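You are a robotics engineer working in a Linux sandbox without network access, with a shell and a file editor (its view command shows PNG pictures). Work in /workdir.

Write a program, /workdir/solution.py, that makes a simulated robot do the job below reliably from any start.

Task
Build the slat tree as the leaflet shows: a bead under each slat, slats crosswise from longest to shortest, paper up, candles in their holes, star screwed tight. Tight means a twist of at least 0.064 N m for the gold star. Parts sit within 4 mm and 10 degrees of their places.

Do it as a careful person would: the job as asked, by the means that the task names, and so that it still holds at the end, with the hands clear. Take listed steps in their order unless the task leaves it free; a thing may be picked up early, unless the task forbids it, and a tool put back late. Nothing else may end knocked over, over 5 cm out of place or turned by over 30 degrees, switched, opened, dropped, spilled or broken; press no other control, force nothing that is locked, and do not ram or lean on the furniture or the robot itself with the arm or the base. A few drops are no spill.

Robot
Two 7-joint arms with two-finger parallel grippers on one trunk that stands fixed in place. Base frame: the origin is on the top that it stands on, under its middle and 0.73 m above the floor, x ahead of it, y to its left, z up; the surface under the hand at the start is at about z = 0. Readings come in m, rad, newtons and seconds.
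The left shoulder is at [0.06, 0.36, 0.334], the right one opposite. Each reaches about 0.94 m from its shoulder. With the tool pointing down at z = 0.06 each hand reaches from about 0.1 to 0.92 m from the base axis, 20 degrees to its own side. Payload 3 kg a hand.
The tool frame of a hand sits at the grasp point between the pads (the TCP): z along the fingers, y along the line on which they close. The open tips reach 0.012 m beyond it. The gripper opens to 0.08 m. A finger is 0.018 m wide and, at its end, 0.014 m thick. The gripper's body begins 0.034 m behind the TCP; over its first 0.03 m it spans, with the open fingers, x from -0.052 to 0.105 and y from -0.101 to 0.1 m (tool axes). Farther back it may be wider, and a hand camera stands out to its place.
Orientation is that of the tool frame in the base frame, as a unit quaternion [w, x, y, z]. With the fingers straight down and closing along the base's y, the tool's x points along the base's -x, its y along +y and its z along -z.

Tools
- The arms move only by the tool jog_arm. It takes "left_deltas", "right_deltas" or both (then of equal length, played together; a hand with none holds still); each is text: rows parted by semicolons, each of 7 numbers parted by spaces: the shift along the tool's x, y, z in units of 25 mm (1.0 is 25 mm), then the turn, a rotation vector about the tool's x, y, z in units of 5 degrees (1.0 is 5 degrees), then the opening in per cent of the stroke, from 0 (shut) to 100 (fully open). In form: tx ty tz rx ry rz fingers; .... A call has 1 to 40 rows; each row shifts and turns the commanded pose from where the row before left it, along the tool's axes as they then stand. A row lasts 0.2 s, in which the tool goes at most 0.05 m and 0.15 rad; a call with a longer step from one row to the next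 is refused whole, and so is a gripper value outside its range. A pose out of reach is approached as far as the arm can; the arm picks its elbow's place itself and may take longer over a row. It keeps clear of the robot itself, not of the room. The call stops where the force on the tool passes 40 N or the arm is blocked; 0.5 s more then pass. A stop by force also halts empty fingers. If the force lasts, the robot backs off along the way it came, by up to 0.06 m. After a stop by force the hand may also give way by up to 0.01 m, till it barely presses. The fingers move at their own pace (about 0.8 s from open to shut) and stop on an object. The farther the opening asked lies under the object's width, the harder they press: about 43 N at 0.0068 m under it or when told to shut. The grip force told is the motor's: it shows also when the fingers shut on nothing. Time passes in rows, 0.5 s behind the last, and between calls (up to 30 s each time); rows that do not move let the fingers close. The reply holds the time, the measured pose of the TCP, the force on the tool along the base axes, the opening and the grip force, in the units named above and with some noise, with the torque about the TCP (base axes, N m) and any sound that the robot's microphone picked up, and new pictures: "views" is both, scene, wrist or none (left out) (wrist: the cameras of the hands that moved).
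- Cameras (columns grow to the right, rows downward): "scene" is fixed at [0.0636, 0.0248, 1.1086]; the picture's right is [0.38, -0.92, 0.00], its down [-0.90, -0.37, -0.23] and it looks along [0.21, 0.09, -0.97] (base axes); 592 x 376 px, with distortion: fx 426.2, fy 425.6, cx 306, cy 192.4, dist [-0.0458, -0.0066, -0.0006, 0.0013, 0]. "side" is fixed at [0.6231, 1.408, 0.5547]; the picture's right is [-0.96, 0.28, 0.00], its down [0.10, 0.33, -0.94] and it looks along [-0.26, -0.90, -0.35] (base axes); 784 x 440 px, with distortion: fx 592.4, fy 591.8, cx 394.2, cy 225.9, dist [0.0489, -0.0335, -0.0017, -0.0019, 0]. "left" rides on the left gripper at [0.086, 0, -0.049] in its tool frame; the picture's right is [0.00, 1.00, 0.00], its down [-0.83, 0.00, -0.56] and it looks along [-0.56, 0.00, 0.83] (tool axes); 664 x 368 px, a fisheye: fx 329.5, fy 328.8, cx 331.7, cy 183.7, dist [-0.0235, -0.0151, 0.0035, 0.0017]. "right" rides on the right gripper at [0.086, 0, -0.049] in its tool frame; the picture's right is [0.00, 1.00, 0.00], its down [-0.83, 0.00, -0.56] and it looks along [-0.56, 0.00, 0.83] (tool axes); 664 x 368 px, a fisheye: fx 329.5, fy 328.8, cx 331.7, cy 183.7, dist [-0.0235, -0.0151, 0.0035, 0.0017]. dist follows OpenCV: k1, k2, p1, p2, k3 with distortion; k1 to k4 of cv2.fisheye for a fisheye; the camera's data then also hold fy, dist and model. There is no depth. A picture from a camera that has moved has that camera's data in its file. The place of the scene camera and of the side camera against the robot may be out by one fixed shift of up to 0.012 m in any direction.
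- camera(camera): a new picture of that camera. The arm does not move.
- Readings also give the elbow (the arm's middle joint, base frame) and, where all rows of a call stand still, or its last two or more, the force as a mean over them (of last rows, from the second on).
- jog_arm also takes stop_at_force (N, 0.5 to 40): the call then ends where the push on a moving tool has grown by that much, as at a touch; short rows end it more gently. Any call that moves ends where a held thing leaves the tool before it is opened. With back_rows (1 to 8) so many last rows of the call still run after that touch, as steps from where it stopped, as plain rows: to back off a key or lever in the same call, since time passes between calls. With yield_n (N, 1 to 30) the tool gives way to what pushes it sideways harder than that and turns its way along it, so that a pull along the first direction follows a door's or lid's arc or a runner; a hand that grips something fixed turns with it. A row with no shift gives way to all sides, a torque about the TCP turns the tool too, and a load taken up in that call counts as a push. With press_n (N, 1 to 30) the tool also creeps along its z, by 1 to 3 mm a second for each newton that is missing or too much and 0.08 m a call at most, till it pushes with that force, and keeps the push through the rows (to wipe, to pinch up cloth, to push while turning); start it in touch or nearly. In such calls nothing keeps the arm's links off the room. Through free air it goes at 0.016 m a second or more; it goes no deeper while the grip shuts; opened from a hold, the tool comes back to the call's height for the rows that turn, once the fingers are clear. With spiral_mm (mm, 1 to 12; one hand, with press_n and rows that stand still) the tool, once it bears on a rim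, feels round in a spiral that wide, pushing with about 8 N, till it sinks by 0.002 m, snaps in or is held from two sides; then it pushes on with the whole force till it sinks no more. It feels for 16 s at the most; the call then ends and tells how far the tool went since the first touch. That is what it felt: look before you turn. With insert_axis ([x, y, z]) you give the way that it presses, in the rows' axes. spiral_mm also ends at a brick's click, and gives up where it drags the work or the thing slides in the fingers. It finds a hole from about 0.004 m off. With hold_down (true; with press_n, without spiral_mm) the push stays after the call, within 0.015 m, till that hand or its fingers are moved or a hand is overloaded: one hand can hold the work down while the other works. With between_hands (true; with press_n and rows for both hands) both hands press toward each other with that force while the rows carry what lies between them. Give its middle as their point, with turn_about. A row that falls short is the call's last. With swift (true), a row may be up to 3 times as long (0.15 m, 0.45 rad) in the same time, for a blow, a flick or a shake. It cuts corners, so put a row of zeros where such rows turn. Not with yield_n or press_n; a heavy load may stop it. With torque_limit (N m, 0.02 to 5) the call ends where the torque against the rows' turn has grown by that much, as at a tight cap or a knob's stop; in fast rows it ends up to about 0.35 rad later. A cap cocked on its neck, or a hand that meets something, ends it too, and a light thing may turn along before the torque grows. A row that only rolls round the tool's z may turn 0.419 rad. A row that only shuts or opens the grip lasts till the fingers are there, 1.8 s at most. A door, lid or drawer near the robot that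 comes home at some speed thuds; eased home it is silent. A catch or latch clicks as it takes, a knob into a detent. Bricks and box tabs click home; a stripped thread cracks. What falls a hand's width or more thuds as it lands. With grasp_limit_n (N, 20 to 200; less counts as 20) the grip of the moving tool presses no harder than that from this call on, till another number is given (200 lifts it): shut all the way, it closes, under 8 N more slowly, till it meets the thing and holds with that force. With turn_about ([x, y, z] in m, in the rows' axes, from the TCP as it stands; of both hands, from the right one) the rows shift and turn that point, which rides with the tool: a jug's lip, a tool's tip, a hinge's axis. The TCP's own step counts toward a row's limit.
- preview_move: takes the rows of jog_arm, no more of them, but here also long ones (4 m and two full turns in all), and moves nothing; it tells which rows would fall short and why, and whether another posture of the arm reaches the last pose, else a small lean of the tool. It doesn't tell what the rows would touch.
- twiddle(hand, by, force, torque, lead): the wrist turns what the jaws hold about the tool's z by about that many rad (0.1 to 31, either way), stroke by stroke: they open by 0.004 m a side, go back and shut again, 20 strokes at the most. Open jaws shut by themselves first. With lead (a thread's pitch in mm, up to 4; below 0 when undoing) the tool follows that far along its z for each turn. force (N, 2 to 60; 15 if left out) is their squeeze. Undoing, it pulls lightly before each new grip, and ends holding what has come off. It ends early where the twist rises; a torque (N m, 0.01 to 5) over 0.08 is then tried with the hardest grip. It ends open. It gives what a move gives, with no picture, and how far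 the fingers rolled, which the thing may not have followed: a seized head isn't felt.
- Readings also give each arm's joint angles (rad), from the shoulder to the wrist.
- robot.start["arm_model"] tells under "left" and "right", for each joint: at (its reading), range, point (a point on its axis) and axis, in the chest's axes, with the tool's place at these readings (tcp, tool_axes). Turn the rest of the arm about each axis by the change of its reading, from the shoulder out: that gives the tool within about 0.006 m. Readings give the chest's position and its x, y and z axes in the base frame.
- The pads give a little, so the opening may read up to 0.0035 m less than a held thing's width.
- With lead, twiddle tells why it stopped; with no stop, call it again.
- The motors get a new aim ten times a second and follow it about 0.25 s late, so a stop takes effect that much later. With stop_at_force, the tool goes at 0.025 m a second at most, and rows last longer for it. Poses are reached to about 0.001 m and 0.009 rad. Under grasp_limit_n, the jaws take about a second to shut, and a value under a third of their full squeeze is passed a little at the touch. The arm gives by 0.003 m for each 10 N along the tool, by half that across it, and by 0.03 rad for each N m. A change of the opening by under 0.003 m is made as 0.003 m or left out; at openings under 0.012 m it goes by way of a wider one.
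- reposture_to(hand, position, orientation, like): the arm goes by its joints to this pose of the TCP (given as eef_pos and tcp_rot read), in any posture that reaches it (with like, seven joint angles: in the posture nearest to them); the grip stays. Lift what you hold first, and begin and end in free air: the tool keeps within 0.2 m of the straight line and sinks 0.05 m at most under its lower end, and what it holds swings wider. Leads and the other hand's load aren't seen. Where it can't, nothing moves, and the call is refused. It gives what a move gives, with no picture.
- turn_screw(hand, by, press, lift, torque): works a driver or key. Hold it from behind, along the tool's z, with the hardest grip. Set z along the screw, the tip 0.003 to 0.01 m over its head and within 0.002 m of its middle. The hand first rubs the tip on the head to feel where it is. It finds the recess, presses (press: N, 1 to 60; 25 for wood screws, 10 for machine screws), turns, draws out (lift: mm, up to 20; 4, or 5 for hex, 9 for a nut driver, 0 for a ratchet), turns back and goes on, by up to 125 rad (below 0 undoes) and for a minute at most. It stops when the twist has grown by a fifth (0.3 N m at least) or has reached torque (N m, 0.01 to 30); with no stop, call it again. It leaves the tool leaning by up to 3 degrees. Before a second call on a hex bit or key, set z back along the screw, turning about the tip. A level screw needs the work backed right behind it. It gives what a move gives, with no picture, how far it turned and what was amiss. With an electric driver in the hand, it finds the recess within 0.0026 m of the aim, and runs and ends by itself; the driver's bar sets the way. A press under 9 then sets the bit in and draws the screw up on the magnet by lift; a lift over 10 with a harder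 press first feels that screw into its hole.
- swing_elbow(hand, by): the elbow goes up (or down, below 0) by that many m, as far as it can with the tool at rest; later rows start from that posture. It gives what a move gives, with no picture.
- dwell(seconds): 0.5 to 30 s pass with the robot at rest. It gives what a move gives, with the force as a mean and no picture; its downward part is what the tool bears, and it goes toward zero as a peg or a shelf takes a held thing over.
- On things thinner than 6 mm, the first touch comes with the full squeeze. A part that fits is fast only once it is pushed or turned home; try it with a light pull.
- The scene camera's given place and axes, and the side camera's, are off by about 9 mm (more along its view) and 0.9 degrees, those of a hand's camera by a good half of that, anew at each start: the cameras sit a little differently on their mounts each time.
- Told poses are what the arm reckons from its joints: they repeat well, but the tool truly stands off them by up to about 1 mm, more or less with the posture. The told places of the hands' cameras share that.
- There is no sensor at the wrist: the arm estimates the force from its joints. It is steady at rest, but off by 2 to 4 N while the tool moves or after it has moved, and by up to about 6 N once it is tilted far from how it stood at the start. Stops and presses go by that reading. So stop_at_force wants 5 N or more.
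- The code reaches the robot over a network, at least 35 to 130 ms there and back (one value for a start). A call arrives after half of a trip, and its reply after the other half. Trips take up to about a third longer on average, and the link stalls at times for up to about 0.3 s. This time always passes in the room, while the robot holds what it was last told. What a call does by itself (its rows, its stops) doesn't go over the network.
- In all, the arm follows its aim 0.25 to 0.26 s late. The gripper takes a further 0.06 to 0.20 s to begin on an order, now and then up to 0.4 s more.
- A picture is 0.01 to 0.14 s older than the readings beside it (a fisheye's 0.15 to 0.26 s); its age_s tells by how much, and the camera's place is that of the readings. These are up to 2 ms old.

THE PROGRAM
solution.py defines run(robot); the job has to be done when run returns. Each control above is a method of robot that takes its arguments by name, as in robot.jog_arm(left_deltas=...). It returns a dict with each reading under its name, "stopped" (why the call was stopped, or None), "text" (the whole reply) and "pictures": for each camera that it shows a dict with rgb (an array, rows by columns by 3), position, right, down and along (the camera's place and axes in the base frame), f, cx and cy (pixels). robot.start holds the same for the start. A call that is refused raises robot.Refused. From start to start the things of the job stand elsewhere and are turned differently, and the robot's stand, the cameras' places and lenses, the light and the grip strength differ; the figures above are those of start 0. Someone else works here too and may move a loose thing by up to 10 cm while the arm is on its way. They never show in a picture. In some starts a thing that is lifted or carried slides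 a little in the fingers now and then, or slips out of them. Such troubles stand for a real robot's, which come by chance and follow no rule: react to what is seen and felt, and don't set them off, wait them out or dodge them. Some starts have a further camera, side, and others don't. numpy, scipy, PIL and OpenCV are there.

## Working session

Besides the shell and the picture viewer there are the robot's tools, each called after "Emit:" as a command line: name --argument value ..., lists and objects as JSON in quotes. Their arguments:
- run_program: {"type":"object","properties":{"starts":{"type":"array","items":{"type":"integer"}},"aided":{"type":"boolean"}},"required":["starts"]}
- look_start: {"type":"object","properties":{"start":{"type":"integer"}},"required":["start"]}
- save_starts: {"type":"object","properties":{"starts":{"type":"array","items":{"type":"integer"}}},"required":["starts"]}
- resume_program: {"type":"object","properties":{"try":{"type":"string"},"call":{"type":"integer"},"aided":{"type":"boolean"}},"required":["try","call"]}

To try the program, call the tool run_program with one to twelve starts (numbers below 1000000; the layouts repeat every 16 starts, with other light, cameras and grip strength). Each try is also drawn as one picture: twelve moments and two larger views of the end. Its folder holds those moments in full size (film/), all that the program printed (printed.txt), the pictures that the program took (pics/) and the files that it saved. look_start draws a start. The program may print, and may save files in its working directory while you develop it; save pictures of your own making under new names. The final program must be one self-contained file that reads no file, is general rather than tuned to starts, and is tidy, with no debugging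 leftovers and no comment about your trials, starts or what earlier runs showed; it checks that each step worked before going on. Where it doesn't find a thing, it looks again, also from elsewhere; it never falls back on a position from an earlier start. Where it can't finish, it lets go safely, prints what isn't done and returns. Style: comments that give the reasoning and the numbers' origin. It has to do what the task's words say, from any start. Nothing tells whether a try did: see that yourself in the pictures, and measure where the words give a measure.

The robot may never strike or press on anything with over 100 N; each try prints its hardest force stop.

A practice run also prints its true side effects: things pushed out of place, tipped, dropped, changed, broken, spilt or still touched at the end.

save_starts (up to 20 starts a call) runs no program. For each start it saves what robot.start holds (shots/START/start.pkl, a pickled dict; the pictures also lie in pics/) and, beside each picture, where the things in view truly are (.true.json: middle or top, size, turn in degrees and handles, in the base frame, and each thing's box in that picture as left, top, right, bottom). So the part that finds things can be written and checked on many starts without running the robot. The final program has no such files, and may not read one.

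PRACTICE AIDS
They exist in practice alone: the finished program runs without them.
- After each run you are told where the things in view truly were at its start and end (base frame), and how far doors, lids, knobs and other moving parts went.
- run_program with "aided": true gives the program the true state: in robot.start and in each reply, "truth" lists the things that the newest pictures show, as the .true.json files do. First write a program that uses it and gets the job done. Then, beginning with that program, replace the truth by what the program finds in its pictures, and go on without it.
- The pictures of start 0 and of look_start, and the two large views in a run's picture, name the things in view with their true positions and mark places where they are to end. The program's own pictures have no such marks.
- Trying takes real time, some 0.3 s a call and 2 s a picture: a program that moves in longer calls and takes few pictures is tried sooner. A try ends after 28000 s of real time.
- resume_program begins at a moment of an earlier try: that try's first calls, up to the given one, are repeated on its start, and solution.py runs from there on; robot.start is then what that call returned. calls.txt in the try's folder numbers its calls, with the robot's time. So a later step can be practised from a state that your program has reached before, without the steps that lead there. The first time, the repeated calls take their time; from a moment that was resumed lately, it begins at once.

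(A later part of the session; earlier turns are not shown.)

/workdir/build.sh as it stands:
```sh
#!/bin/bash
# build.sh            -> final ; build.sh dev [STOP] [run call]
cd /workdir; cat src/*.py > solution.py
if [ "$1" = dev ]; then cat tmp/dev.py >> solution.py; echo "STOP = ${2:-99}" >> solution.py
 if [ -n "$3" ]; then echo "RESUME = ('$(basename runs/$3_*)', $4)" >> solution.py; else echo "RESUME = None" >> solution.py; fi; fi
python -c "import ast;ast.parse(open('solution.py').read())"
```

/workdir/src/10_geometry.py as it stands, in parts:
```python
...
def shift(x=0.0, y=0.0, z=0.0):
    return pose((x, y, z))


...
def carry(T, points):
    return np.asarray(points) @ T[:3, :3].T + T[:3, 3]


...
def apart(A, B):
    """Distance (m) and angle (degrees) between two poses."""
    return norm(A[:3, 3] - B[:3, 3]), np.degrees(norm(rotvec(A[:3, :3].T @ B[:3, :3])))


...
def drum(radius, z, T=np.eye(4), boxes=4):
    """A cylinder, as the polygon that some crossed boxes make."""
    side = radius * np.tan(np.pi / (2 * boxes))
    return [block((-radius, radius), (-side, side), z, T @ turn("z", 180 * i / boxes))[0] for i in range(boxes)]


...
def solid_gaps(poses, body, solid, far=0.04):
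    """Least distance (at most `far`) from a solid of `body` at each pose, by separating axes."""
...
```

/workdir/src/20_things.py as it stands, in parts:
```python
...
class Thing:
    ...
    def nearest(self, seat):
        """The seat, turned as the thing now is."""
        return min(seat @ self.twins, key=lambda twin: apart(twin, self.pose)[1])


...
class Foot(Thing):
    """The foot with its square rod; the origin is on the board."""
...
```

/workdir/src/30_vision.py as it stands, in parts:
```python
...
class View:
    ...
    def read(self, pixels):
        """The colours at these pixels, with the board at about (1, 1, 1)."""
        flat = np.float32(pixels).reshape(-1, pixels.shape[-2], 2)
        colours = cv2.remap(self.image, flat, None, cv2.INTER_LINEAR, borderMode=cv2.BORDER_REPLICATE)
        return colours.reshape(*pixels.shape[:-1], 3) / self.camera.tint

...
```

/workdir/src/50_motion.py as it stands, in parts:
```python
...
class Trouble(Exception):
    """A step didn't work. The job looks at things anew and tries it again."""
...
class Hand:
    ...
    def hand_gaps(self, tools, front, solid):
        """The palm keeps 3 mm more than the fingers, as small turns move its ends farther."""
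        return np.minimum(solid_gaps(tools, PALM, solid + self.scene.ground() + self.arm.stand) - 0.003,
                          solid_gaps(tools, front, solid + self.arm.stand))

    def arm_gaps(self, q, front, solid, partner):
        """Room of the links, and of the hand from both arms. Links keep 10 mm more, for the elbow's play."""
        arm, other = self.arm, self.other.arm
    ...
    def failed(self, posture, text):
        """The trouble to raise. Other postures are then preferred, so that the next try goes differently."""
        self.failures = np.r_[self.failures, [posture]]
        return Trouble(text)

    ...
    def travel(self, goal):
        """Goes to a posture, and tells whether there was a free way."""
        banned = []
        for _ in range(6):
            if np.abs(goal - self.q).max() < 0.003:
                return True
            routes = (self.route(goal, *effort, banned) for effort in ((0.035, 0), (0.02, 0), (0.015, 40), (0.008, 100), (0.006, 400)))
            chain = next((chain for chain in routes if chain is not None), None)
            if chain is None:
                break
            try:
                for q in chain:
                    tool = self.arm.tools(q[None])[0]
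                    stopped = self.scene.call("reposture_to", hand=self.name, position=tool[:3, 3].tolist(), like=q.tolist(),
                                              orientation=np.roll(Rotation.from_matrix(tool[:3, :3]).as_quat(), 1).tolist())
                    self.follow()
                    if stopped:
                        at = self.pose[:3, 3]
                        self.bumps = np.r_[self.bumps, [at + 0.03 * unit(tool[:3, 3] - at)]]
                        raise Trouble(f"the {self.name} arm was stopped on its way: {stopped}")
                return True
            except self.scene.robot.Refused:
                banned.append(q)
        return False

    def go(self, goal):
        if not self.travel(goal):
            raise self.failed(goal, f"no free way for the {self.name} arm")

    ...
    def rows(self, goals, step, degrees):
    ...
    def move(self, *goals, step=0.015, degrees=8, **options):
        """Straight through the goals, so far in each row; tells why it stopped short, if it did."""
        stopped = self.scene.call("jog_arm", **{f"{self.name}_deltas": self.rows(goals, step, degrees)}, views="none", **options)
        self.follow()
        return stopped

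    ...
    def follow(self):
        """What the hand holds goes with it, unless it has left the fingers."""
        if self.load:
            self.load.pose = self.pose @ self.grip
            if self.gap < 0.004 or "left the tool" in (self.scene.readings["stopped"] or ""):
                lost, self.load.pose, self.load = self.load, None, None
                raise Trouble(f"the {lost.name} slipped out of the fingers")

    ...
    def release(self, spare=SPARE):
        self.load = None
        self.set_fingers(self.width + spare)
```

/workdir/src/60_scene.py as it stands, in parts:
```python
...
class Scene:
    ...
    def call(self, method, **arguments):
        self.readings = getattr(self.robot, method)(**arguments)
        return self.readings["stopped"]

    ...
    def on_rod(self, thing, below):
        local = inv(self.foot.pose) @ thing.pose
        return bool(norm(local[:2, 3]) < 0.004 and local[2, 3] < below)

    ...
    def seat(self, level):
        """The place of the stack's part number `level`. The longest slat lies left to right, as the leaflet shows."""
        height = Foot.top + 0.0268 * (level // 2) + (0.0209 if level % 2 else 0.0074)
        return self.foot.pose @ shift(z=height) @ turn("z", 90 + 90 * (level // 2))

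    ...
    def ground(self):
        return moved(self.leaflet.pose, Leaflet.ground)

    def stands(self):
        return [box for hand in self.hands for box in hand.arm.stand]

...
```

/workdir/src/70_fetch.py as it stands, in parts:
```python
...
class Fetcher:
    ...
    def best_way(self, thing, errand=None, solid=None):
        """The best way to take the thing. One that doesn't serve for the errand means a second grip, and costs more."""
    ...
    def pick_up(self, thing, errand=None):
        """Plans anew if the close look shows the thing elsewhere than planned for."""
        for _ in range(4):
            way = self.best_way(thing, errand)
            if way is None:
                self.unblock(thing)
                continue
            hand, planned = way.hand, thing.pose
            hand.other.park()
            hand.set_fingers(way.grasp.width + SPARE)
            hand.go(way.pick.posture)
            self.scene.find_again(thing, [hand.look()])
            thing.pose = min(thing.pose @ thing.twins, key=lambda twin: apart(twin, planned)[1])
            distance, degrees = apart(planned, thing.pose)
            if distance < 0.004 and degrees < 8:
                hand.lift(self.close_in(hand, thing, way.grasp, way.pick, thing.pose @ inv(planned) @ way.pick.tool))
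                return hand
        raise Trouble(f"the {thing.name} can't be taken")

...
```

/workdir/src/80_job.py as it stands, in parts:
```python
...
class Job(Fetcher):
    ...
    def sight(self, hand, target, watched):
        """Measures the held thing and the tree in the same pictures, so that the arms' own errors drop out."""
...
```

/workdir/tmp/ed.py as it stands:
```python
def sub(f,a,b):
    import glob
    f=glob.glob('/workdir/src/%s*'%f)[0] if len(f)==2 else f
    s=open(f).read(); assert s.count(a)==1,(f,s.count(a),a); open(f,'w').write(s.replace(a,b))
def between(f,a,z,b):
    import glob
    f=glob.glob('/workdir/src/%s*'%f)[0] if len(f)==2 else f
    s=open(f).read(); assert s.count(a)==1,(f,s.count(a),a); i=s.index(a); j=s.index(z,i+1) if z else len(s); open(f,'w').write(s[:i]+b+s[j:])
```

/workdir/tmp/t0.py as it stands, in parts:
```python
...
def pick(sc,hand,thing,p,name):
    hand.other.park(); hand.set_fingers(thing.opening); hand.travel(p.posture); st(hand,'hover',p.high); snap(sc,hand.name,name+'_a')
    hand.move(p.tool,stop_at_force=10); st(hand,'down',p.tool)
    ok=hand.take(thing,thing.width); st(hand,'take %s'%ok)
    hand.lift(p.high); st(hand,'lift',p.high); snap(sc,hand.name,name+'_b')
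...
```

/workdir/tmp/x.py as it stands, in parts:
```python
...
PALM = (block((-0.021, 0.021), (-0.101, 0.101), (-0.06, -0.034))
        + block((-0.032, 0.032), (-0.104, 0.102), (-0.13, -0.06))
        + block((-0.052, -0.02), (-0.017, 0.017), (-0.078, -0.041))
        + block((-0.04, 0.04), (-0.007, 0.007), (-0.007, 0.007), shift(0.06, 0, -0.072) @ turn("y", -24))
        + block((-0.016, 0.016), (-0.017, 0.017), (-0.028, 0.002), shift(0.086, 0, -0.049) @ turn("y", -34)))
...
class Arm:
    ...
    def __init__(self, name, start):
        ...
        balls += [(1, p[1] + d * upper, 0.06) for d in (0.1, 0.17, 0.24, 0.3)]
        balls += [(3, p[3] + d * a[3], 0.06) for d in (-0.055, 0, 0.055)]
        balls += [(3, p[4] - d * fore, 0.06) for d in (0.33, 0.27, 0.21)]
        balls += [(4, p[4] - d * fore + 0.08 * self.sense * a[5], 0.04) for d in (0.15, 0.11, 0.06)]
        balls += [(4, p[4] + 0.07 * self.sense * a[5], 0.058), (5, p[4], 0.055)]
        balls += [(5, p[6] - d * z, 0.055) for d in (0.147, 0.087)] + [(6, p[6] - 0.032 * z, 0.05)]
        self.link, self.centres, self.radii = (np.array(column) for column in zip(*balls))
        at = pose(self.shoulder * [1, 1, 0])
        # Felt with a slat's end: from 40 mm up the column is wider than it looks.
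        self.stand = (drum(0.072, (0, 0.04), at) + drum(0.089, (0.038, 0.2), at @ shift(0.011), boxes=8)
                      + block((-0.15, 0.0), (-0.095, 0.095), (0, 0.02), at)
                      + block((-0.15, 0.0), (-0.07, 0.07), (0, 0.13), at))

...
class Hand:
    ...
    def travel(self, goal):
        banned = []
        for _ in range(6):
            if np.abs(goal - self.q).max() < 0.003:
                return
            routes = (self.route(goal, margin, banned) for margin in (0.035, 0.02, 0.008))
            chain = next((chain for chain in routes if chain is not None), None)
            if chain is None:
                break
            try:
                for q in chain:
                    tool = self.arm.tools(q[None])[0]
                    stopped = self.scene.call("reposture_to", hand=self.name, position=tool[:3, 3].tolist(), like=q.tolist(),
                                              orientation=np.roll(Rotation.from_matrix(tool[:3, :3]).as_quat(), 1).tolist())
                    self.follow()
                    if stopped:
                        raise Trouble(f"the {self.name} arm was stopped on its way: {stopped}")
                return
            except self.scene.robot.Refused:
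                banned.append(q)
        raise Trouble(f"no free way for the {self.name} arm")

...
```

```bash
cd /workdir && cat src/80_job.py tmp/dev.py
```

```text
# ---------------------------------------------------------------------------------------------
# The job
# ---------------------------------------------------------------------------------------------

class Job(Fetcher):
    def __init__(self, scene):
        super().__init__(scene)
        self.tight, self.troubles = False, 0

    def undone(self):
        scene = self.scene
        return [text for text, left in ((f"{12 - len(scene.stack)} beads and slats aren't on the rod", len(scene.stack) < 12),
                                        (f"{6 - len(scene.lit)} candles aren't in their holes", len(scene.lit) < 6),
                                        ("the star isn't screwed tight", not self.tight)) if left]

    def step(self):
        """The next thing in the leaflet's order."""
        if len(self.scene.stack) < 12:
            self.make_room()
            self.thread()
        elif len(self.scene.lit) < 6:
            self.add_candle()
        else:
            self.add_star()

    def watch(self, hand, target):
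        """A picture from the other hand, across this hand's line of sight, along which one camera judges depth poorly."""
        watcher, sight = hand.other, heading(hand.pose)
        around = drum(0.115, (-0.02, 0.2), pose(hand.pose[:3, 3]))
        for yaw in sorted((sight + 90, sight - 90), key=lambda yaw: abs(wrap(yaw + 90 * watcher.side))):
            view = watcher.look_at(target, 0.26, yaw, -30, around)
            if view:
                return [view]
        return []

    def sight(self, hand, target, watched):
        """Measures the held thing and the tree in the same pictures, so that the arms' own errors drop out."""
        scene, thing, views = self.scene, hand.load, [hand.look()]
        if not scene.find_held(hand, views):
            self.lay_aside(hand)
            raise Trouble(f"the {thing.name} has shifted in the fingers")
        scene.fit_tree(views)
        for view in self.watch(hand, target) if watched else ():
            view.camera = Camera(view.camera.correction.copy(), view.camera.tint)
            scene.fit_tree([*views, view], [([thing], pinched(hand.pose))], [(view.camera, leeway(2, 2, 0.2, 0.2))])
            hand.grip = inv(hand.pose) @ thing.pose

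    # ----- beads and slats -----

    def make_room(self):
        """Before a slat goes on: lays aside what the slats would bar the hands from, by the time its turn comes."""
        scene, level = self.scene, len(self.scene.stack)
        if level % 2 == 0 or any(hand.load for hand in scene.hands):
            return
        for thing in scene.spare([*scene.beads, *scene.slats[level // 2 + 1:], scene.star]):
            if norm(thing.place - scene.foot.place) < 0.25:
                tree = scene.coming(thing)
                lifted = np.array([shift(z=z) @ thing.pose for z in np.arange(0, 0.08, 0.01)])
                if solid_gaps(lifted, thing.solid, tree).min() < 0 or not self.best_way(thing, solid=scene.obstacles([thing]) + tree):
                    self.lay_aside(self.pick_up(thing))

    def thread(self):
        """The rod's top meets the palm, so a part is let go some 3 cm down the rod, and slides the rest."""
        scene, level = self.scene, len(self.scene.stack)
        above = shift(z=max(BOARD + 0.18 - scene.seat(level)[2, 3], 0.003))
        hand = self.fetch(scene.next_parts(), Errand(above @ scene.seat(level), 0.05))
        part, inward = hand.load, carry(inv(hand.pose), hand.arm.shoulder)
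        aside = shift(y=np.copysign(0.045, -inward[1]))  # a held slat would hide the rod
        hand.move(hand.pose @ aside)
        self.sight(hand, carry(scene.foot.pose, (0, 0, Foot.stud)), watched=self.troubles > 0)
        goal = above @ part.nearest(scene.seat(level)) @ inv(hand.grip)
        high = shift(z=0.05) @ goal
        hand.move(high)
        hand.move(goal, step=0.003, stop_at_force=6)
        if hand.pose[2, 3] - goal[2, 3] > 0.008:
            hand.move(high)
            raise Trouble(f"the {part.name} met the rod's end")
        hand.release()
        hand.move(high, high @ aside)
        part.pose = part.nearest(scene.seat(level))
        view = hand.look()
        scene.fit_tree([view])
        part.pose = part.nearest(scene.seat(level))
        if scene.confirm(part, [view], SEATED):
            scene.take_stock()
        if len(scene.stack) == level:
            part.pose = None
            raise Trouble(f"the {part.name} didn't slide down to its place")

    # ----- candles -----

    def add_candle(self):
        """A hole takes the candle from 1.4 mm off. A miss isn't felt, it only tips the slat; the picture shows it."""
        scene = self.scene
        slat, x = next(hole for hole in scene.holes() if hole not in scene.lit)
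        hand = self.fetch(scene.candles, Errand(slat.pose @ shift(x, 0, 0.001), 0.025))
        candle, high = hand.load, hand.pose

        def aim(height):
            return candle.nearest(pose(carry(slat.pose, (x, 0, height))) @ turn("z", heading(candle.pose))) @ inv(hand.grip)

        self.sight(hand, candle.place, watched=False)
        for attempt in range(4):
            hand.move(aim(0.013))
            self.sight(hand, candle.place, watched=attempt + self.troubles > 0)
            hand.move(aim(0.009), aim(0.001), step=0.003, stop_at_force=6)
            view = hand.look()
            fit([([slat], leeway(1, 1, (1, 3), 1, slat.pose))], [view], scene.known(), reach=16)
            if (inv(slat.pose) @ candle.pose)[2, 3] < 0.0035:
                break
            hand.move(shift(z=0.012) @ hand.pose)
            scene.arrange()
        else:
            raise Trouble("the candle doesn't go into its hole")
        hand.release()
        hand.move(shift(z=high[2, 3] - hand.pose[2, 3]) @ hand.pose)
        view = hand.look()
        scene.fit_tree([view])
        candle.pose = slat.pose @ shift(x)
        if scene.confirm(candle, [view], leeway(0.7, 2, 3, 1)):
            scene.take_stock()
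        if (slat, x) not in scene.lit:
            candle.pose = None
            raise Trouble("the candle doesn't stand in its hole")

    # ----- the star -----

    def star_height(self):
        return (inv(self.scene.foot.pose) @ self.scene.star.pose)[2, 3]

    def set_star_on(self):
        """The bore takes the stud from 1 mm off, and then sinks 2.5 mm to the thread; else the hub stops on the stud."""
        scene, star = self.scene, self.scene.star
        hand = self.fetch([star], Errand(scene.foot.pose @ shift(z=Foot.stud + 0.002), 0.03))
        hand.spin(-90 - hand.roll, star.place)

        def aim(height):
            return pose(carry(scene.foot.pose, (0, 0, Foot.stud + height))) @ turn("z", heading(star.pose)) @ inv(hand.grip)

        for _ in range(5):
            hand.move(aim(0.012))
            self.sight(hand, aim(0)[:3, 3] - 0.04 * UP, watched=True)
            hand.move(aim(0.008), aim(0.003), step=0.005)
            hand.move(aim(-0.005), step=0.001, stop_at_force=5)
            if self.star_height() < Foot.stud - 0.0014:
                return hand
        hand.move(aim(0.03))
        raise Trouble("the star doesn't go onto the stud")

    def turn_home(self, hand, axis):
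        """One stroke in slow steps; tells whether the star has come to its seat, which is a hard stop.

        The loose foot must not turn along: pressed with 15 N it holds over 0.3 N m, so the wrist stops at 0.2.
        """
        while hand.roll < 85:
            if hand.spin(min(25, 90 - hand.roll), axis, rate=2, press_n=15, torque_limit=0.2):
                if hand.spin(6, axis, rate=1, press_n=15, torque_limit=0.2):
                    return True
        return False

    def add_star(self):
        """Half turns, since the plate is the same after one. Two pictures from opposite sides show how each went."""
        scene, star = self.scene, self.scene.star
        hand = self.set_star_on()
        grasp, axis = Grasp(0, min(star.grasps(), key=lambda g: apart(g.tool, inv(hand.grip))[1]).tool, 0.01), star.place
        hand.other.park()
        for _ in range(24):
            if self.star_height() > Foot.shoulder + 0.001:
                hand.spin(90 - hand.roll, axis, press_n=6)
            else:
                self.tight = self.turn_home(hand, axis)
            hand.release(spare=0.056)
            views = [hand.look()]
            if self.tight:
                break
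            hand.spin(-180, axis)
            views.append(hand.look())
            star.pose = pose(carry(scene.foot.pose, (0, 0, self.star_height()))) @ turn("z", heading(star.pose))
            scene.fit_tree(views, [([star], leeway(0.3, 2, 0.5, 5))])
            axis = star.place
            upright = pose(axis) @ turn("z", heading(star.pose))
            hand.move(min(upright @ star.twins @ grasp.tool, key=lambda tool: apart(tool, hand.pose)[1]))
            if not hand.take(star, grasp._replace(tool=min(star.twins @ grasp.tool, key=lambda T: apart(star.pose @ T, hand.pose)[1]))):
                raise Trouble("the fingers missed the star")
        hand.move(shift(z=0.05) @ hand.pose)


def run(robot):
    scene = Scene(robot)
    job, unsure = Job(scene), True
    while job.undone() and job.troubles < 6:
        try:
            if unsure:
                scene.survey()
                unsure = False
            else:
                job.step()
                job.troubles = 0
        except (Trouble, robot.Refused) as trouble:
            print(f"Looking again: {trouble}")
            job.troubles, unsure = job.troubles + 1, True
    for hand in scene.hands:
        with contextlib.suppress(Trouble, robot.Refused):
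            if hand.load:
                job.lay_aside(hand)
            hand.park()
    print("Not done: " + "; ".join(job.undone()) if job.undone() else "The tree is built.")


# ===== dev wrapper =====
import pickle, time, traceback, os
np.set_printoptions(precision=1, suppress=True, linewidth=220)
D = dict(n=0, pend=[], t0=time.time(), truth=None, ck={})
def log(*a): print(*a, file=open('log.txt', 'a'))
def dump_state(sc, job=None):
    E = [sc.leaflet] + sc.everything; ix = lambda t: next(i for i, e in enumerate(E) if e is t)
    return dict(poses=[None if t.pose is None else t.pose.copy() for t in E], stack=[ix(t) for t in sc.stack], lit=[(ix(s), x, ix(c)) for (s, x), c in sc.lit.items()],
                cal=sc.calibrated, readings={k: v for k, v in sc.readings.items() if k not in ('pictures', 'text')},
                hands=[(h.opening, ix(h.load) if h.load else None, h.grip, h.width, h.camera.correction.copy(), h.camera.tint.copy()) for h in sc.hands],
                job={k: v for k, v in vars(job).items() if k != 'scene'} if job else {})
def load_state(sc, st):
    E = [sc.leaflet] + sc.everything
    for t, p in zip(E, st['poses']): t.pose = None if p is None else p.copy()
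    sc.stack = [E[i] for i in st['stack']]; sc.lit = {(E[s], x): E[c] for s, x, c in st['lit']}; sc.calibrated = st['cal']; sc.readings = st['readings']
    for h, (o, l, g, w, c, t) in zip(sc.hands, st['hands']):
        h.opening, h.load, h.grip, h.width = o, None if l is None else E[l], g, w; h.camera.correction[:] = c; h.camera.tint[:] = t
def flush():
    for rec, view in D['pend']:
        rec.update(after=dump_state(D['sc']), correction=view.camera.correction.copy(), blockers=view.blockers)
        pickle.dump(rec, open('v%04d.pkl' % rec['n'], 'wb'))
    D['pend'] = []
class Proxy:
    def __init__(s, r): s.r = r; s.start = r.start; s.Refused = r.Refused
    def __getattr__(s, m):
        def f(**k):
            flush(); D['n'] += 1
            try: r = getattr(s.r, m)(**k)
            except s.r.Refused as e: log('   #%d %s REFUSED %s' % (D['n'], m, str(e)[:150])); raise
            if m == 'camera': D['truth'] = r.get('truth'); log('   #%d camera %s' % (D['n'], k['camera']))
            elif m != 'dwell':
                h = k.get('hand') or ('left' if 'left_deltas' in k else 'right')
                log('   #%d %s %s t=%.0f' % (D['n'], m[:4], h[0], r['clock']), np.array(r[h + '_eef_pos']) * 1000, 'F', np.array(r[h + '_force']), 'Tz %.2f' % r[h + '_wrist_torque'][2], 'gap %.1f' % (r[h + '_finger_gap'] * 1000),
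                    *['%s=%s' % (a[:5], b) for a, b in k.items() if a in ('stop_at_force', 'press_n', 'torque_limit')], ('STOP ' + r['stopped'][:110]) if r['stopped'] else '', r.get('heard') or '')
            return r
        return f
def err(t):
    if not D['truth'] or t.pose is None: return ''
    key = t.name.split()[-1]; c = carry(t.pose, (0, 0, .0245 if key == 'candle' else 0))
    L = [x for x in D['truth'] if key in x['name'] and (key != 'slat' or abs(x['size'][0] - t.length) < .005)]
    if not L: return ''
    x = min(L, key=lambda x: norm(c - x['centre']))
    return 'ERR %s tilt %.0f/%s' % ((c - x['centre']) * 1000, angle(t.pose[:3, 2], UP), x['tilt']) + (' yaw %.1f' % wrap(heading(t.pose) - x['yaw'], 180) if key == 'slat' else '')
def wrapm(cls, name, after=None, before=None):
    g = getattr(cls, name)
    def f(s, *a, **k):
        if before: before(s, *a, **k)
        t = time.time(); r = g(s, *a, **k)
        if after: after(s, r, time.time() - t, *a, **k)
        return r
    setattr(cls, name, f)
_match = match
def match(*a, **k):
    r = _match(*a, **k); D['m'] = D.get('m', []) + [r]; return r
def shares(): m, D['m'] = D.get('m', []), []; return ' '.join('%.2f/%.2f' % x for x in m[:8]) + ('..%d' % len(m) if len(m) > 8 else '')
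def told(s, r, dt, thing, *a, **k): log('     fit', thing.name, r, shares(), '' if thing.pose is None else '%s h%.1f' % (thing.place * 1000, heading(thing.pose)), err(thing))
wrapm(Scene, 'choose', told, lambda *a, **k: shares()); wrapm(Scene, 'confirm', told, lambda *a, **k: shares())
def viewed(h, view, dt, p):
    q = {k: v for k, v in p.items() if k != 'rgb'}
    D['pend'].append((dict(n=D['n'], hand=h.name, pic=q, png=cv2.imencode('.png', p['rgb'][:, :, ::-1])[1], before=dump_state(h.scene), truth=D['truth']), view))
wrapm(Hand, 'view', viewed)
wrapm(Fetcher, 'best_way', lambda s, r, dt, thing, *a, **k: log('     way', thing.name, '%.1fs' % dt, r and '%s cost %.1f grasp %.1f lean %.0f yaw %.0f' % (r.hand.name, r.cost, r.grasp.cost, angle(-r.pick.tool[:3, 2], UP), heading(r.pick.tool @ turn('z', 180)))))
for _n in ('lay_aside', 'hand_over', 'unblock'): wrapm(Fetcher, _n, before=lambda s, *a, _n=_n, **k: log('  ==', _n))
wrapm(Scene, 'survey', lambda s, r, dt: log('  surveyed %.0fs missing' % dt, [t.name for t in s.missing()], len(s.stack), len(s.lit)))
def stepped(job):
    D['ck'][D['n']] = dump_state(job.scene, job); pickle.dump(D['ck'], open('ck.pkl', 'wb'))
    log('STEP', len(job.scene.stack), len(job.scene.lit), 'call', D['n'], 't=%.0f' % job.scene.readings['clock'], 'real %.0f cpu %.0f' % (time.time() - D['t0'], time.process_time()))
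    if len(job.scene.stack) + len(job.scene.lit) >= STOP: raise SystemExit
wrapm(Job, 'step', before=stepped)
def treed(s, r, dt, views, *a, **k):
    h = next((h for h in s.hands if h.load), None); x = ''
    if h: x = 'held-rod(tool) %s grip %s' % (h.pose[:3, :3].T @ ((h.load.place - carry(s.foot.pose, (0, 0, .2))) * [1000, 1000, 0]), (inv(h.pose) @ h.load.pose)[:3, 3] * 1000)
    if s.star_is_on(): x += ' star %s' % ((inv(s.foot.pose) @ s.star.pose)[:3, 3] * 1000) + ' h%.0f' % heading(s.star.pose)
    log('     tree', len(views), shares(), s.foot.place * 1000, 'h%.1f tilt %.2f' % (heading(s.foot.pose), angle(s.foot.pose[:3, 2], UP)), x)
wrapm(Scene, 'fit_tree', treed, lambda *a, **k: shares())
wrapm(Hand, 'move', lambda h, r, dt, *g, **k: g and log('       off', (h.pose[:3, 3] - g[-1][:3, 3]) * 1000, '%.1f' % apart(h.pose, g[-1])[1], 'roll %.0f' % h.roll))
def camlog(s, *a, **k): log('     cams', *[np.r_[h.camera.correction[:3, 3] * 1000, np.degrees(rotvec(h.camera.correction)) * 10] for h in s.hands], s.foot.place * 1000)
wrapm(Scene, 'calibrate_closely', camlog, camlog)
_sight = Job.sight
Job.sight = lambda s, hand, target, watched: _sight(s, hand, target, watched or WATCH)
WATCH = os.path.exists('/workdir/tmp/WATCH')
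_ti = Trouble.__init__
Trouble.__init__ = lambda s, m: (log('  TROUBLE', m), _ti(s, m))[1]
_si = Scene.__init__
def _sinit(s, robot):
    _si(s, robot); D['sc'] = s
    if RESUME:
        st = pickle.load(open('/workdir/runs/%s/ck.pkl' % RESUME[0], 'rb'))[RESUME[1]]; load_state(s, st); D['n'] = RESUME[1]
        def skip(*a): del s.survey
        s.survey = skip
Scene.__init__ = _sinit
_run = run
def run(robot):
    if 'arm_model' not in robot.start: robot.start.update({k: v for k, v in pickle.load(open('/workdir/shots/0/start.pkl', 'rb')).items() if k != 'pictures'})
    try: _run(Proxy(robot))
    except SystemExit: pass
    except Exception: log(traceback.format_exc()); print('CRASH', traceback.format_exc()[-600:])
    flush(); log('END real %.0f cpu %.0f calls %d' % (time.time() - D['t0'], time.process_time(), D['n']))
```

```bash
cd /workdir && cat src/30_vision.py; cat tmp/ed.py tmp/kall.sh tmp/kinx.py
```

```text
# ---------------------------------------------------------------------------------------------
# Pictures, and fitting the things' outlines to the edges in them
# ---------------------------------------------------------------------------------------------

# The materials' R, G and B as multiples of the work board's, measured in the hand cameras' pictures.
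COLOURS = {"green": (0.43, 0.84, 0.68), "red": (1.03, 0.4, 0.47), "gold": (1.06, 0.98, 0.52),
           "wood": (1.2, 1.06, 0.88), "white": (1.59, 1.67, 1.88)}
Camera = collections.namedtuple("Camera", "correction tint")  # from its told pose to the true one; how it shows the board


class View:
    """One picture of a hand camera. `mount` is its told pose; `blockers` is what of the robot may hide things."""

    def __init__(self, picture, camera, blockers):
        axes = np.array([picture["right"], picture["down"], picture["along"]]).T
        self.mount = pose(picture["position"], Rotation.from_matrix(axes).as_matrix())
        self.camera, self.blockers = camera, blockers
        self.focal, self.centre = np.array([picture["f"], picture["fy"]]), np.array([picture["cx"], picture["cy"]])
        self.lens = np.r_[picture["dist"][::-1], 1]
        self.size = np.array(picture["rgb"].shape[1::-1])
        self.image = cv2.GaussianBlur(np.float32(picture["rgb"] / np.median(picture["rgb"][::4, ::4, 1])), (0, 0), 0.6)

    @property
    def pose(self):
        return self.mount @ self.camera.correction

    def read(self, pixels):
        """The colours at these pixels, with the board at about (1, 1, 1)."""
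        flat = np.float32(pixels).reshape(-1, pixels.shape[-2], 2)
        colours = cv2.remap(self.image, flat, None, cv2.INTER_LINEAR, borderMode=cv2.BORDER_REPLICATE)
        return colours.reshape(*pixels.shape[:-1], 3) / self.camera.tint

    def project(self, points):
        T = self.pose
        local = (points - T[:3, 3]) @ T[:3, :3]
        out = norm(local[..., :2], axis=-1, keepdims=True) + 1e-12
        theta = np.minimum(np.arctan2(out, local[..., 2:]), 1.4)
        return self.centre + self.focal * local[..., :2] / out * theta * np.polyval(self.lens, theta ** 2)

    def shows(self, pixels):
        """Inside the picture and inside the fisheye's circle, which ends at about one focal length."""
        inside = ((pixels > 2) & (pixels < self.size - 3)).all(-1)
        return inside & (norm((pixels - self.centre) / self.focal, axis=-1) < 0.97)


def contrast(outline):
    """Weights on R, G and B whose sum falls where the outline's material ends.

    On white that is plain brightness. Around a hole it is the depth of the colour, as the hole may be
    dark or show bare wood. Else the sum is 0 on the material in any shade and below 0 on the board,
    so that a dark side face makes no edge against the top.
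    """
    colour = unit(COLOURS[outline.colour])
    if outline.colour == "white":
        return colour / 1.5
    return unit(colour - 0.95 * colour.mean()) if outline.kind == "hole" else unit(colour * colour.sum() - 1)


Marks = collections.namedtuple("Marks", "points pixels normals slopes weights total")


def marks(thing, view, others):
    """Points on the thing's outlines that should show as edges, with their normals (away from the material)."""
    eye = view.pose[:3, 3]
    parts, cones = [], []
    for outline in thing.outlines:
        loop = carry(thing.pose, outline.points)
        if outline.kind == "solid":
            local = (loop - eye) @ pointing(eye, loop.mean(0) - eye)[:3, :3]
            loop = loop[cv2.convexHull(np.float32(local[:, :2] / np.abs(local[:, 2:]))[:, None], returnPoints=False)[:, 0]]
        sides = np.roll(loop, -1, axis=0) - loop
        facing = outline.kind == "solid" or unit(np.cross(sides[0], sides[1])) @ unit(eye - loop.mean(0)) > 0.2
        outward = unit(np.cross(loop - eye, sides))
        outward *= -np.sign(outward @ (loop.mean(0) - eye))[:, None]
        # One mark for every 3 px, but fewer on long sides, so that a slat's short ends count too.
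        spans = norm(np.cross(unit(loop + sides / 2 - eye), sides), axis=1) * view.focal[0] / norm(loop - eye, axis=1)
        counts = np.cumsum(np.r_[0, np.minimum(spans / 3, np.maximum(spans / 12, 20))])
        index, shares = np.divmod(np.interp(np.arange(0.5, counts[-1] * facing), counts, np.arange(len(counts))), 1)
        index = index.astype(int)
        hole = outline.kind == "hole"
        parts.append((loop[index] + shares[:, None] * sides[index], sides[index], outward[index] * (-1 if hole else 1),
                      np.tile(contrast(outline), (len(index), 1)), np.full(len(index), "hole" if hole else outline.colour)))
        if not hole:
            cones.append((outward, norm(loop.mean(0) - eye), outline.colour))
    points, sides, outward, weights, kinds = (np.concatenate(column) for column in zip(*parts))

    # An edge doesn't show where something hides it, or where its own colour lies beside it.
    beside = points + outward * norm(points - eye, axis=1, keepdims=True) * 2 / view.focal[0] - eye
    keep = np.ones(len(points), bool)
    for planes, distance, colour in cones:
        covered = ((beside @ planes.T).max(axis=1) < 0) & (kinds != "hole")
        keep &= ~(covered & ((kinds == colour) | (norm(points - eye, axis=1) > distance)))
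    total = keep.sum()
    pixels = view.project(points)
    keep &= view.shows(pixels)
    others = [other for other in others if other is not thing]
    alike = [box for other in others if other.colour == thing.colour != "white" for box in other.body()]
    keep[keep] = ~hidden(eye, eye + 3 * beside[keep], alike)
    nearer = points + 0.003 * unit(eye - points)
    keep[keep] = ~hidden(eye, nearer[keep], view.blockers + [box for other in others for box in other.body()])

    points, pixels = points[keep], pixels[keep]
    slopes = (view.project(points[:, None] + 1e-5 * np.eye(3)) - pixels[:, None]) / 1e-5
    normals = unit(np.einsum("nij,ni->nj", slopes, sides[keep])[:, ::-1] * [1, -1])
    slopes = np.einsum("nij,nj->ni", slopes, normals)
    signs = np.sign((slopes * outward[keep]).sum(axis=1, keepdims=True))
    return Marks(points, pixels, normals * signs, slopes * signs, weights[keep], total)


def edges(found, view, reach):
    """For each mark, how many px along its normal the material ends (nan if not within `reach`)."""
    if not len(found.points):
        return np.zeros(0)
    blur = max(0.8, reach / 5)
    steps = np.arange(-int(2 * reach + 6 * blur + 4), int(2 * reach + 6 * blur + 4) + 1) / 2
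    normals = found.normals[:, None]
    lines = found.pixels[:, None] + steps[:, None] * normals
    colours = np.mean([view.read(lines + along * normals[..., ::-1] * [1, -1]) for along in (-1, 0, 1)], axis=0)
    profile = (colours * found.weights[:, None]).sum(axis=-1)
    # The slope, scaled to the height of a step that the lens has blurred by about 1 px. Noise is about 0.02.
    drop = -ndimage.gaussian_filter1d(profile, 2 * blur, order=1, mode="nearest") * 5 * np.hypot(blur, 1.1)
    inner, outer = (np.roll(profile, side * int(2 * blur + 3), axis=1) for side in (1, -1))
    peaks = (drop > np.roll(drop, 1, axis=1)) & (drop >= np.roll(drop, -1, axis=1)) & (np.abs(steps) <= reach)
    peaks &= (drop > 0.07) & (inner > 0.55 * outer) & view.shows(lines)
    best = np.argmax(peaks * np.sqrt(np.abs(drop)) * np.exp(-0.7 * (steps / reach) ** 2), axis=1)
    a, b, c = (drop[np.arange(len(best)), np.clip(best + i, 0, len(steps) - 1)] for i in (-1, 0, 1))
    return np.where(peaks.any(axis=1), steps[best] + 0.25 * (a - c) / (a - 2 * b + c - 1e-9), np.nan)


def leeway(sideways, height, tilt, yaw, T=np.eye(4)):
    """How far a pose may be off along and about T's x, y and z: standard deviations in mm and degrees."""
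    shifts, turns = np.r_[np.broadcast_to(sideways, 2), height] / 1000, np.radians(np.r_[np.broadcast_to(tilt, 2), yaw])
    return block_diag(T[:3, :3] * shifts, T[:3, :3] * turns)


STANDING = leeway(20, 0.1, 0.1, 30)
UPRIGHT = leeway(3, 2, 2, 10)
LEANING = leeway(20, 6, 25, 30)
Match = collections.namedtuple("Match", "share seen")


def fit(groups, views, others=(), reach=10, mounts=()):
    """Moves groups (things, leeway) onto their edges, by robust Gauss-Newton over a narrowing search.

    A thing may be in several groups, and cameras are fitted too if `mounts` lists them as (camera, leeway).
    Edges may also lie about a third of a pixel in or out in each view, since blur lets the brighter side grow.
    """
    things = list({thing: None for group, _ in groups for thing in group})
    sigmas = block_diag(*(spread for _, spread in (*groups, *mounts)), 0.3 * np.eye(2 * len(views)))
    state, first_bias = np.zeros(len(sigmas)), 6 * (len(groups) + len(mounts))
    for span in (reach, reach, max(reach / 2, 3), max(reach / 4, 3), 2.5, 2):
        rows, misses = [], []
        for thing, (v, view) in itertools.product(things, enumerate(views)):
            found = marks(thing, view, others)
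            offsets = edges(found, view, span)
            good = np.isfinite(offsets)
            points, slopes, T = found.points[good], found.slopes[good], view.pose
            row = np.zeros((len(points), len(sigmas)))
            for g, (group, _) in enumerate(groups):
                if thing in group:
                    row[:, 6 * g:6 * g + 6] = np.c_[slopes, np.cross(points - group[0].place, slopes)]
            for c, (camera, _) in enumerate(mounts, len(groups)):
                if camera is view.camera:
                    row[:, 6 * c:6 * c + 6] = -np.c_[slopes @ T[:3, :3], np.cross(points - T[:3, 3], slopes) @ T[:3, :3]]
            bias = first_bias + 2 * v + (found.weights[good].sum(axis=1) > 1)
            row[np.arange(len(points)), bias] = 1
            rows.append(row)
            misses.append(offsets[good] - state[bias])
        J, miss, step = np.concatenate(rows) @ sigmas, np.concatenate(misses), np.zeros(len(sigmas))
        for scale in (span, span / 2, span / 3, span / 3):
            weighted = J.T / (1 + ((miss - J @ step) / scale) ** 2) ** 2 / max(1, span / 5) ** 2
            step = np.linalg.solve(weighted @ J + np.eye(len(step)), weighted @ miss - np.linalg.solve(sigmas, state))
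        step = sigmas @ step
        state += step
        for g, (group, _) in enumerate(groups):
            pivot = pose(group[0].place)
            for thing in group:
                thing.pose = pivot @ twist(step[6 * g:6 * g + 6]) @ inv(pivot) @ thing.pose
        for c, (camera, _) in enumerate(mounts, len(groups)):
            camera.correction[:] = camera.correction @ twist(step[6 * c:6 * c + 6])


def match(things, views, others=()):
    """The share of the marks that have their edge within 1.2 px + 0.5 mm, and how many whole outlines' worth show."""
    hits = count = seen = 0
    for view, thing in itertools.product(views, things):
        found = marks(thing, view, others)
        hits += (np.abs(edges(found, view, 4)) < 1.2 + 0.0005 * norm(found.slopes, axis=1)).sum()
        count += len(found.points)
        seen += len(found.points) / max(found.total, 1) / len(things)
    return Match(hits / (count + 2), seen)


def sweep(thing, view, shifts):
    """Moves the thing by whichever of the shifts puts the most contrast across its outlines."""
    found = marks(thing, view, ())
    pixels = view.project(found.points + shifts[:, None])
    inside, outside = ((view.read(pixels + side * found.normals) * found.weights).sum(axis=-1) for side in (-5, 5))
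    thing.pose = pose(shifts[np.argmax((np.clip(inside - outside, -0.5, 0.5) * view.shows(pixels)).sum(axis=1))]) @ thing.pose


class Plan:
    """A top view of the work area, made of several pictures, in which things are searched by their footprints."""
    cell = 0.0025

    def __init__(self, views, leaflet, colour, height, known):
        self.corner = np.r_[-0.05, leaflet.place[1] - 0.7]
        x, y = np.meshgrid(*(self.corner[i] + self.cell * np.arange(count) for i, count in enumerate((310, 540))))
        points = np.dstack([x, y, np.full_like(x, height)])

        def hue(rgb):  # brightness counts little, since shade changes it
            logs = np.log(np.asarray(rgb) + 0.1)
            return logs - 0.8 * logs.mean(axis=-1, keepdims=True) - 0.2 * np.log(1.1)

        wanted, total, count = hue(COLOURS[colour]), 0, 0
        for view in views:
            pixels, eye, coarse = view.project(points), view.pose[:3, 3], points[2::5, 2::5]
            behind = hidden(eye, coarse.reshape(-1, 3), view.blockers + known).reshape(coarse.shape[:2])
            weight = view.shows(pixels) * ~behind.repeat(5, 0).repeat(5, 1) / ((points - eye) ** 2).sum(axis=-1)
            hues = hue(view.read(pixels))
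            hues /= np.maximum(hues @ wanted / (wanted @ wanted), 1)[..., None]  # a deeper colour is as good
            total += weight * np.maximum(1 - norm(hues - wanted, axis=-1) / norm(wanted), 0)
            count += weight
        self.likeness = np.float32(total / (count + 0.1))

    def search(self, thing, rest, count):
        """The best few places for the thing, lying as in `rest`: its colour inside the footprint and none around."""
        best, yaws = np.zeros_like(self.likeness), np.zeros_like(self.likeness)
        shapes = [carry(rest, outline.points) for outline in thing.outlines if outline.colour == thing.colour]
        half = int(norm(np.concatenate(shapes)[:, :2], axis=1).max() / self.cell) + 5
        for yaw in thing.yaws:
            inside = np.zeros((2 * half + 1, 2 * half + 1), np.float32)
            for shape in shapes:
                corners = (carry(turn("z", yaw), shape)[:, :2] / self.cell + half) * 16
                cv2.fillConvexPoly(inside, cv2.convexHull(np.int32(corners)), 1, shift=4)
            around = cv2.dilate(inside, np.ones((7, 7))) - inside
            score = cv2.filter2D(self.likeness, -1, inside / inside.sum() - around / around.sum(), borderType=cv2.BORDER_CONSTANT)
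            yaws[score > best] = yaw
            best = np.maximum(best, score)
        for _ in range(count):
            row, column = np.unravel_index(np.argmax(best), best.shape)
            if best[row, column] > 0.06:
                yield shift(*self.corner + self.cell * np.array([column, row])) @ turn("z", yaws[row, column]) @ rest
            cv2.circle(best, (int(column), int(row)), 8, 0, -1)
def sub(f,a,b):
    import glob
    f=glob.glob('/workdir/src/%s*'%f)[0] if len(f)==2 else f
    s=open(f).read(); assert s.count(a)==1,(f,s.count(a),a); open(f,'w').write(s.replace(a,b))
def between(f,a,z,b):
    import glob
    f=glob.glob('/workdir/src/%s*'%f)[0] if len(f)==2 else f
    s=open(f).read(); assert s.count(a)==1,(f,s.count(a),a); i=s.index(a); j=s.index(z,i+1) if z else len(s); open(f,'w').write(s[:i]+b+s[j:])
#!/bin/bash
cd /workdir; export OMP_NUM_THREADS=1 OPENBLAS_NUM_THREADS=1
o=""; L=""; for a in "$@"; do case $a in -*) o="$o $a";; *) L="$L $a";; esac; done
echo ${L:-$(seq 0 15)} | tr ' ' '\n' | xargs -P2 -n1 python tmp/kin.py $o | sort -n
def add_star(s):
    h=s.set_star_on(); s.tight=True; h.spin(90-h.roll,s.scene.star.place); h.release(); h.move(shift(z=.05)@h.pose)
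Job.add_star=add_star
```

```bash
cd /workdir && cat > tmp/e1.py <<'EOF'
exec(open('/workdir/tmp/ed.py').read())
sub('40','''        # Felt with a slat's end: from 40 mm up the column is wider than it looks.
        self.stand = (drum(0.072, (0, 0.04), at) + drum(0.089, (0.038, 0.2), at @ shift(0.011), boxes=8)''',
'''        # Felt with a slat's end and a finger: from 40 to 150 mm up the column is wider than it looks.
        self.stand = (drum(0.072, (0, 0.04), at) + drum(0.089, (0.038, 0.15), at @ shift(0.011), boxes=8)''')
sub('50','''        """The palm keeps 3 mm more than the fingers, as small turns move its ends farther."""
        return np.minimum(solid_gaps(tools, PALM, solid + self.scene.ground() + self.arm.stand) - 0.003,
                          solid_gaps(tools, front, solid + self.arm.stand))''',
'''        """The palm keeps 3 mm more than the fingers, as small turns move its ends farther.

        The robot itself stops the hand some 15 mm from a column.
        """
        return np.min([solid_gaps(tools, PALM, solid + self.scene.ground()) - 0.003, solid_gaps(tools, front, solid),
                       solid_gaps(tools, PALM + front, self.scene.stands(), far=0.055) - 0.013], axis=0)''')
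sub('50','''        """Straight through the goals, so far in each row; tells why it stopped short, if it did."""
        stopped = self.scene.call("jog_arm", **{f"{self.name}_deltas": self.rows(goals, step, degrees)}, views="none", **options)
        self.follow()
        return stopped''',
'''        """Straight through the goals, so far in each row. With options that end it at a touch, tells if they did."""
        stopped = self.scene.call("jog_arm", **{f"{self.name}_deltas": self.rows(goals, step, degrees)}, views="none", **options)
        self.follow()
        if goals and not options and (stopped or apart(self.pose, goals[-1])[0] > 0.005):
            raise self.failed(self.q, f"the {self.name} hand fell short: {stopped or 'out of reach'}")
        return stopped''')
sub('70','''        for _ in range(4):
            way = self.best_way(thing, errand)''','''        for _ in range(6):
            way = self.best_way(thing, errand)''')
sub('70','''            hand.go(way.pick.posture)
            self.scene.find_again''','''            if not hand.travel(way.pick.posture):
                continue
            self.scene.find_again''')
sub('50','''                banned.append(q)
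        return False
''','''                banned.append(q)
        self.failures = np.r_[self.failures, [goal]]
        return False
''')
sub('50','''            raise self.failed(goal, f"no free way for the {self.name} arm")''','''            raise Trouble(f"no free way for the {self.name} arm")''')
between('80','''        hand.move(hand.pose @ aside)
        self.sight(hand, carry''','''        hand.release()
        hand.move(high, high @ aside)''','''        for attempt in range(3):
            hand.move(hand.pose @ aside)
            self.sight(hand, carry(scene.foot.pose, (0, 0, Foot.stud)), watched=attempt + self.troubles > 0)
            goal = above @ part.nearest(scene.seat(level)) @ inv(hand.grip)
            high = shift(z=0.05) @ goal
            hand.move(high)
            hand.move(goal, step=0.003, stop_at_force=6)
            if scene.on_rod(part, Foot.shoulder + 0.004):  # its underside is past the rod's end, even if it rubs
                break
            hand.move(high)
        else:
            raise hand.failed(hand.q, f"the {part.name} doesn't go onto the rod")
''')
EOF
python tmp/e1.py && ./build.sh && cat tmp/kin.py | head -70 && (time tmp/kall.sh 3 6 8 10) 2>&1 | cut -c1-400
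```

```text
# kinematic dry run of the job with perfect vision:  kin.py [-v] layouts...
exec(open('/workdir/tmp/layouts.py').read())
import types,traceback
VERB='-v' in sys.argv; OUT=[]
def say(*a):
    OUT.append(' '.join(map(str,a)))
    if VERB: print(*a,flush=True)
class Kin:
    class Refused(Exception): pass
    def __init__(s,sc): s.w=max(h.width*bool(h.load) for h in sc.hands)-.001; s.sc=sc; s.t=0; s.start=sc.robot.start; s.last=None
    def check(s,h,q,what):
        sc=s.sc; T=h.arm.tools(q); skip=[t for t in sc.known() if solid_gaps(T,fingers(0),t.body()).min()<.002 or t is s.last]
        solid=sc.obstacles(skip)+moved(h.other.pose,PALM)
        g=[solid_gaps(T,PALM,sc.obstacles()+sc.ground()+h.arm.stand+moved(h.other.pose,PALM)).min(),h.arm_gaps(q,fingers(h.gap),solid,h.other.q).min()+.01,solid_gaps(T,fingers(h.gap),solid).min()]
        if h.load: g.append(solid_gaps(T,moved(h.grip,h.load.solid),sc.obstacles([sc.foot,sc.rack]+sc.stack*(not isinstance(h.load,(Slat,Bead))))).min()+.002)
        if min(g)<0: say('   HIT',what,h.name,np.array(g)*1000,T[-1,:3,3])
    def reposture_to(s,hand,position,orientation,like):
        h=s.sc.hands[hand=='right']; q=np.array(like); s.t+=.8+1.4*np.abs(q-h.q).max(); place(h,q); return s.ret()
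    def jog_arm(s,views=None,**k):
        for h in s.sc.hands:
            rows=k.get(h.name+'_deltas')
            if not rows: continue
            rows=np.array([r.split() for r in rows.split(';')],float); T=h.pose; q=h.q[None]; Q=[]
            if len(rows)>40: say('   ROWS',len(rows))
            for r in rows:
                if norm(r[3:6])*np.radians(5)>(.419 if norm(r[[0,1,2,3,4]])<1e-4 else .15) or norm(r[:3])>2: say('   LONGROW',r); break
            for r in rows:
                T=T@twist(np.r_[r[:3]*.025,np.radians(r[3:6]*5)]); q,ok=h.arm.solve(q,T[None],rounds=6); Q.append(q[0])
            if not ok[0]: say('   SHORT',h.name,'%.0fmm'%(1000*apart(h.arm.tools(q)[0],T)[0]),sys._getframe(3).f_code.co_name,T[:3,3])
            s.check(h,np.array(Q),'jog'); place(h,q[0]); s.t+=.55+.2*len(rows); s.sc.readings[h.name+'_finger_gap']=max(rows[-1,6]*.0008,s.w if h.load or s.taking else 0)
        return s.ret()
    def dwell(s,seconds): s.t+=seconds+.3; return s.ret()
    def ret(s): s.sc.readings['stopped']=None; return s.sc.readings
Kin.w=0; Kin.taking=False
def wrapm(cls,name,f):
    g=getattr(cls,name); setattr(cls,name,lambda s,*a,**k:f(g,s,*a,**k))
def take(g,h,thing,grasp):
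    r=h.scene.robot; r.w=grasp.width-.001; r.taking=True; r.last=thing; x=g(h,thing,grasp); r.taking=False
    say('  take',thing.name,h.name[0],'lean %.0f'%angle(-h.pose[:3,2],UP),'cost %.1f'%grasp.cost); return x
wrapm(Hand,'take',take)
Hand.look=lambda h:(h.scene.call('dwell',seconds=1),types.SimpleNamespace(blockers=[],camera=h.camera))[1]
Scene.find_again=lambda *a:None; Scene.find_held=lambda *a:True; Scene.confirm=lambda *a,**k:True
Scene.fit_tree=lambda s,*a,**k:s.arrange()
def fit(*a,**k): pass
def noted(name):
    def f(g,s,*a,**k):
        t=time.time(); say('  ==',name,*[getattr(x,'load',x).name for x in a if isinstance(x,(Hand,Thing))]); return g(s,*a,**k)
    return f
for n in ('hand_over','drag'): wrapm(Fetcher,n,noted(n))
def lay(g,s,h,*a,**k):
    t=h.load; g(s,h,*a,**k); low=min(carry(t.pose,o.points)[:,2].min() for o in t.outlines); t.pose=shift(z=BOARD-low)@t.pose; say('  == laid',t.name,(t.place-s.scene.leaflet.place)*1000)
wrapm(Fetcher,'lay_aside',lay)
def watch(g,s,*a,**k):
    r=g(s,*a,**k)
    if not r: say('   NOWATCH')
    return r
wrapm(Job,'watch',watch)
if '-w' in sys.argv: wrapm(Job,'sight',lambda g,s,h,t,watched:g(s,h,t,True))
if os.path.exists('/workdir/tmp/kinx.py'): exec(open('/workdir/tmp/kinx.py').read())
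def dry(l,sc=None):
    del OUT[:]; sc=sc or layout(l); sc.robot=Kin(sc); job=Job(sc); t0=time.process_time()
    try:
        while job.undone():
            say('STEP',len(sc.stack),len(sc.lit),'cpu %.0f'%(time.process_time()-t0)); job.step()
        for h in sc.hands: h.park()
    except Trouble as e: say('  TROUBLE at',len(sc.stack),len(sc.lit),e); pickle.dump(dump_state(sc),open('/workdir/tmp/stuck%d.pkl'%l,'wb'))
    except Exception: say('  CRASH',traceback.format_exc()[-700:])
    print(l,'t=%.0f cpu=%.0f'%(sc.robot.t,time.process_time()-t0),'|'.join(' '.join(x.split()) for x in OUT if not x.startswith('STEP') and not (x.startswith('  take') and float(x.split()[-1])<4)),flush=True)
def stuck(l):
    sc=Scene(FakeRobot(l)); load_state(sc,pickle.load(open('/workdir/tmp/stuck%d.pkl'%l,'rb'))); return sc
3 t=620 cpu=213 == laid star [-279.86 -210.19 12.29]|== drag 110 mm slat|== laid 110 mm slat [ 80.21 -329.96 6.03]|== hand_over star
6 t=550 cpu=74 take 200 mm slat l lean 36 cost 5.7|== hand_over star
8 t=43 cpu=14 == laid bead [-219.85 -270.13 7.51]|== drag star|TROUBLE at 1 0 the star is out of both hands' reach
10 t=599 cpu=57 == laid star [-249.98 -180.03 12.25]|== laid bead [-276.63 -298.1 12.67]|== hand_over star

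real	3m35.275s
user	5m56.199s
sys	0m3.685s
```

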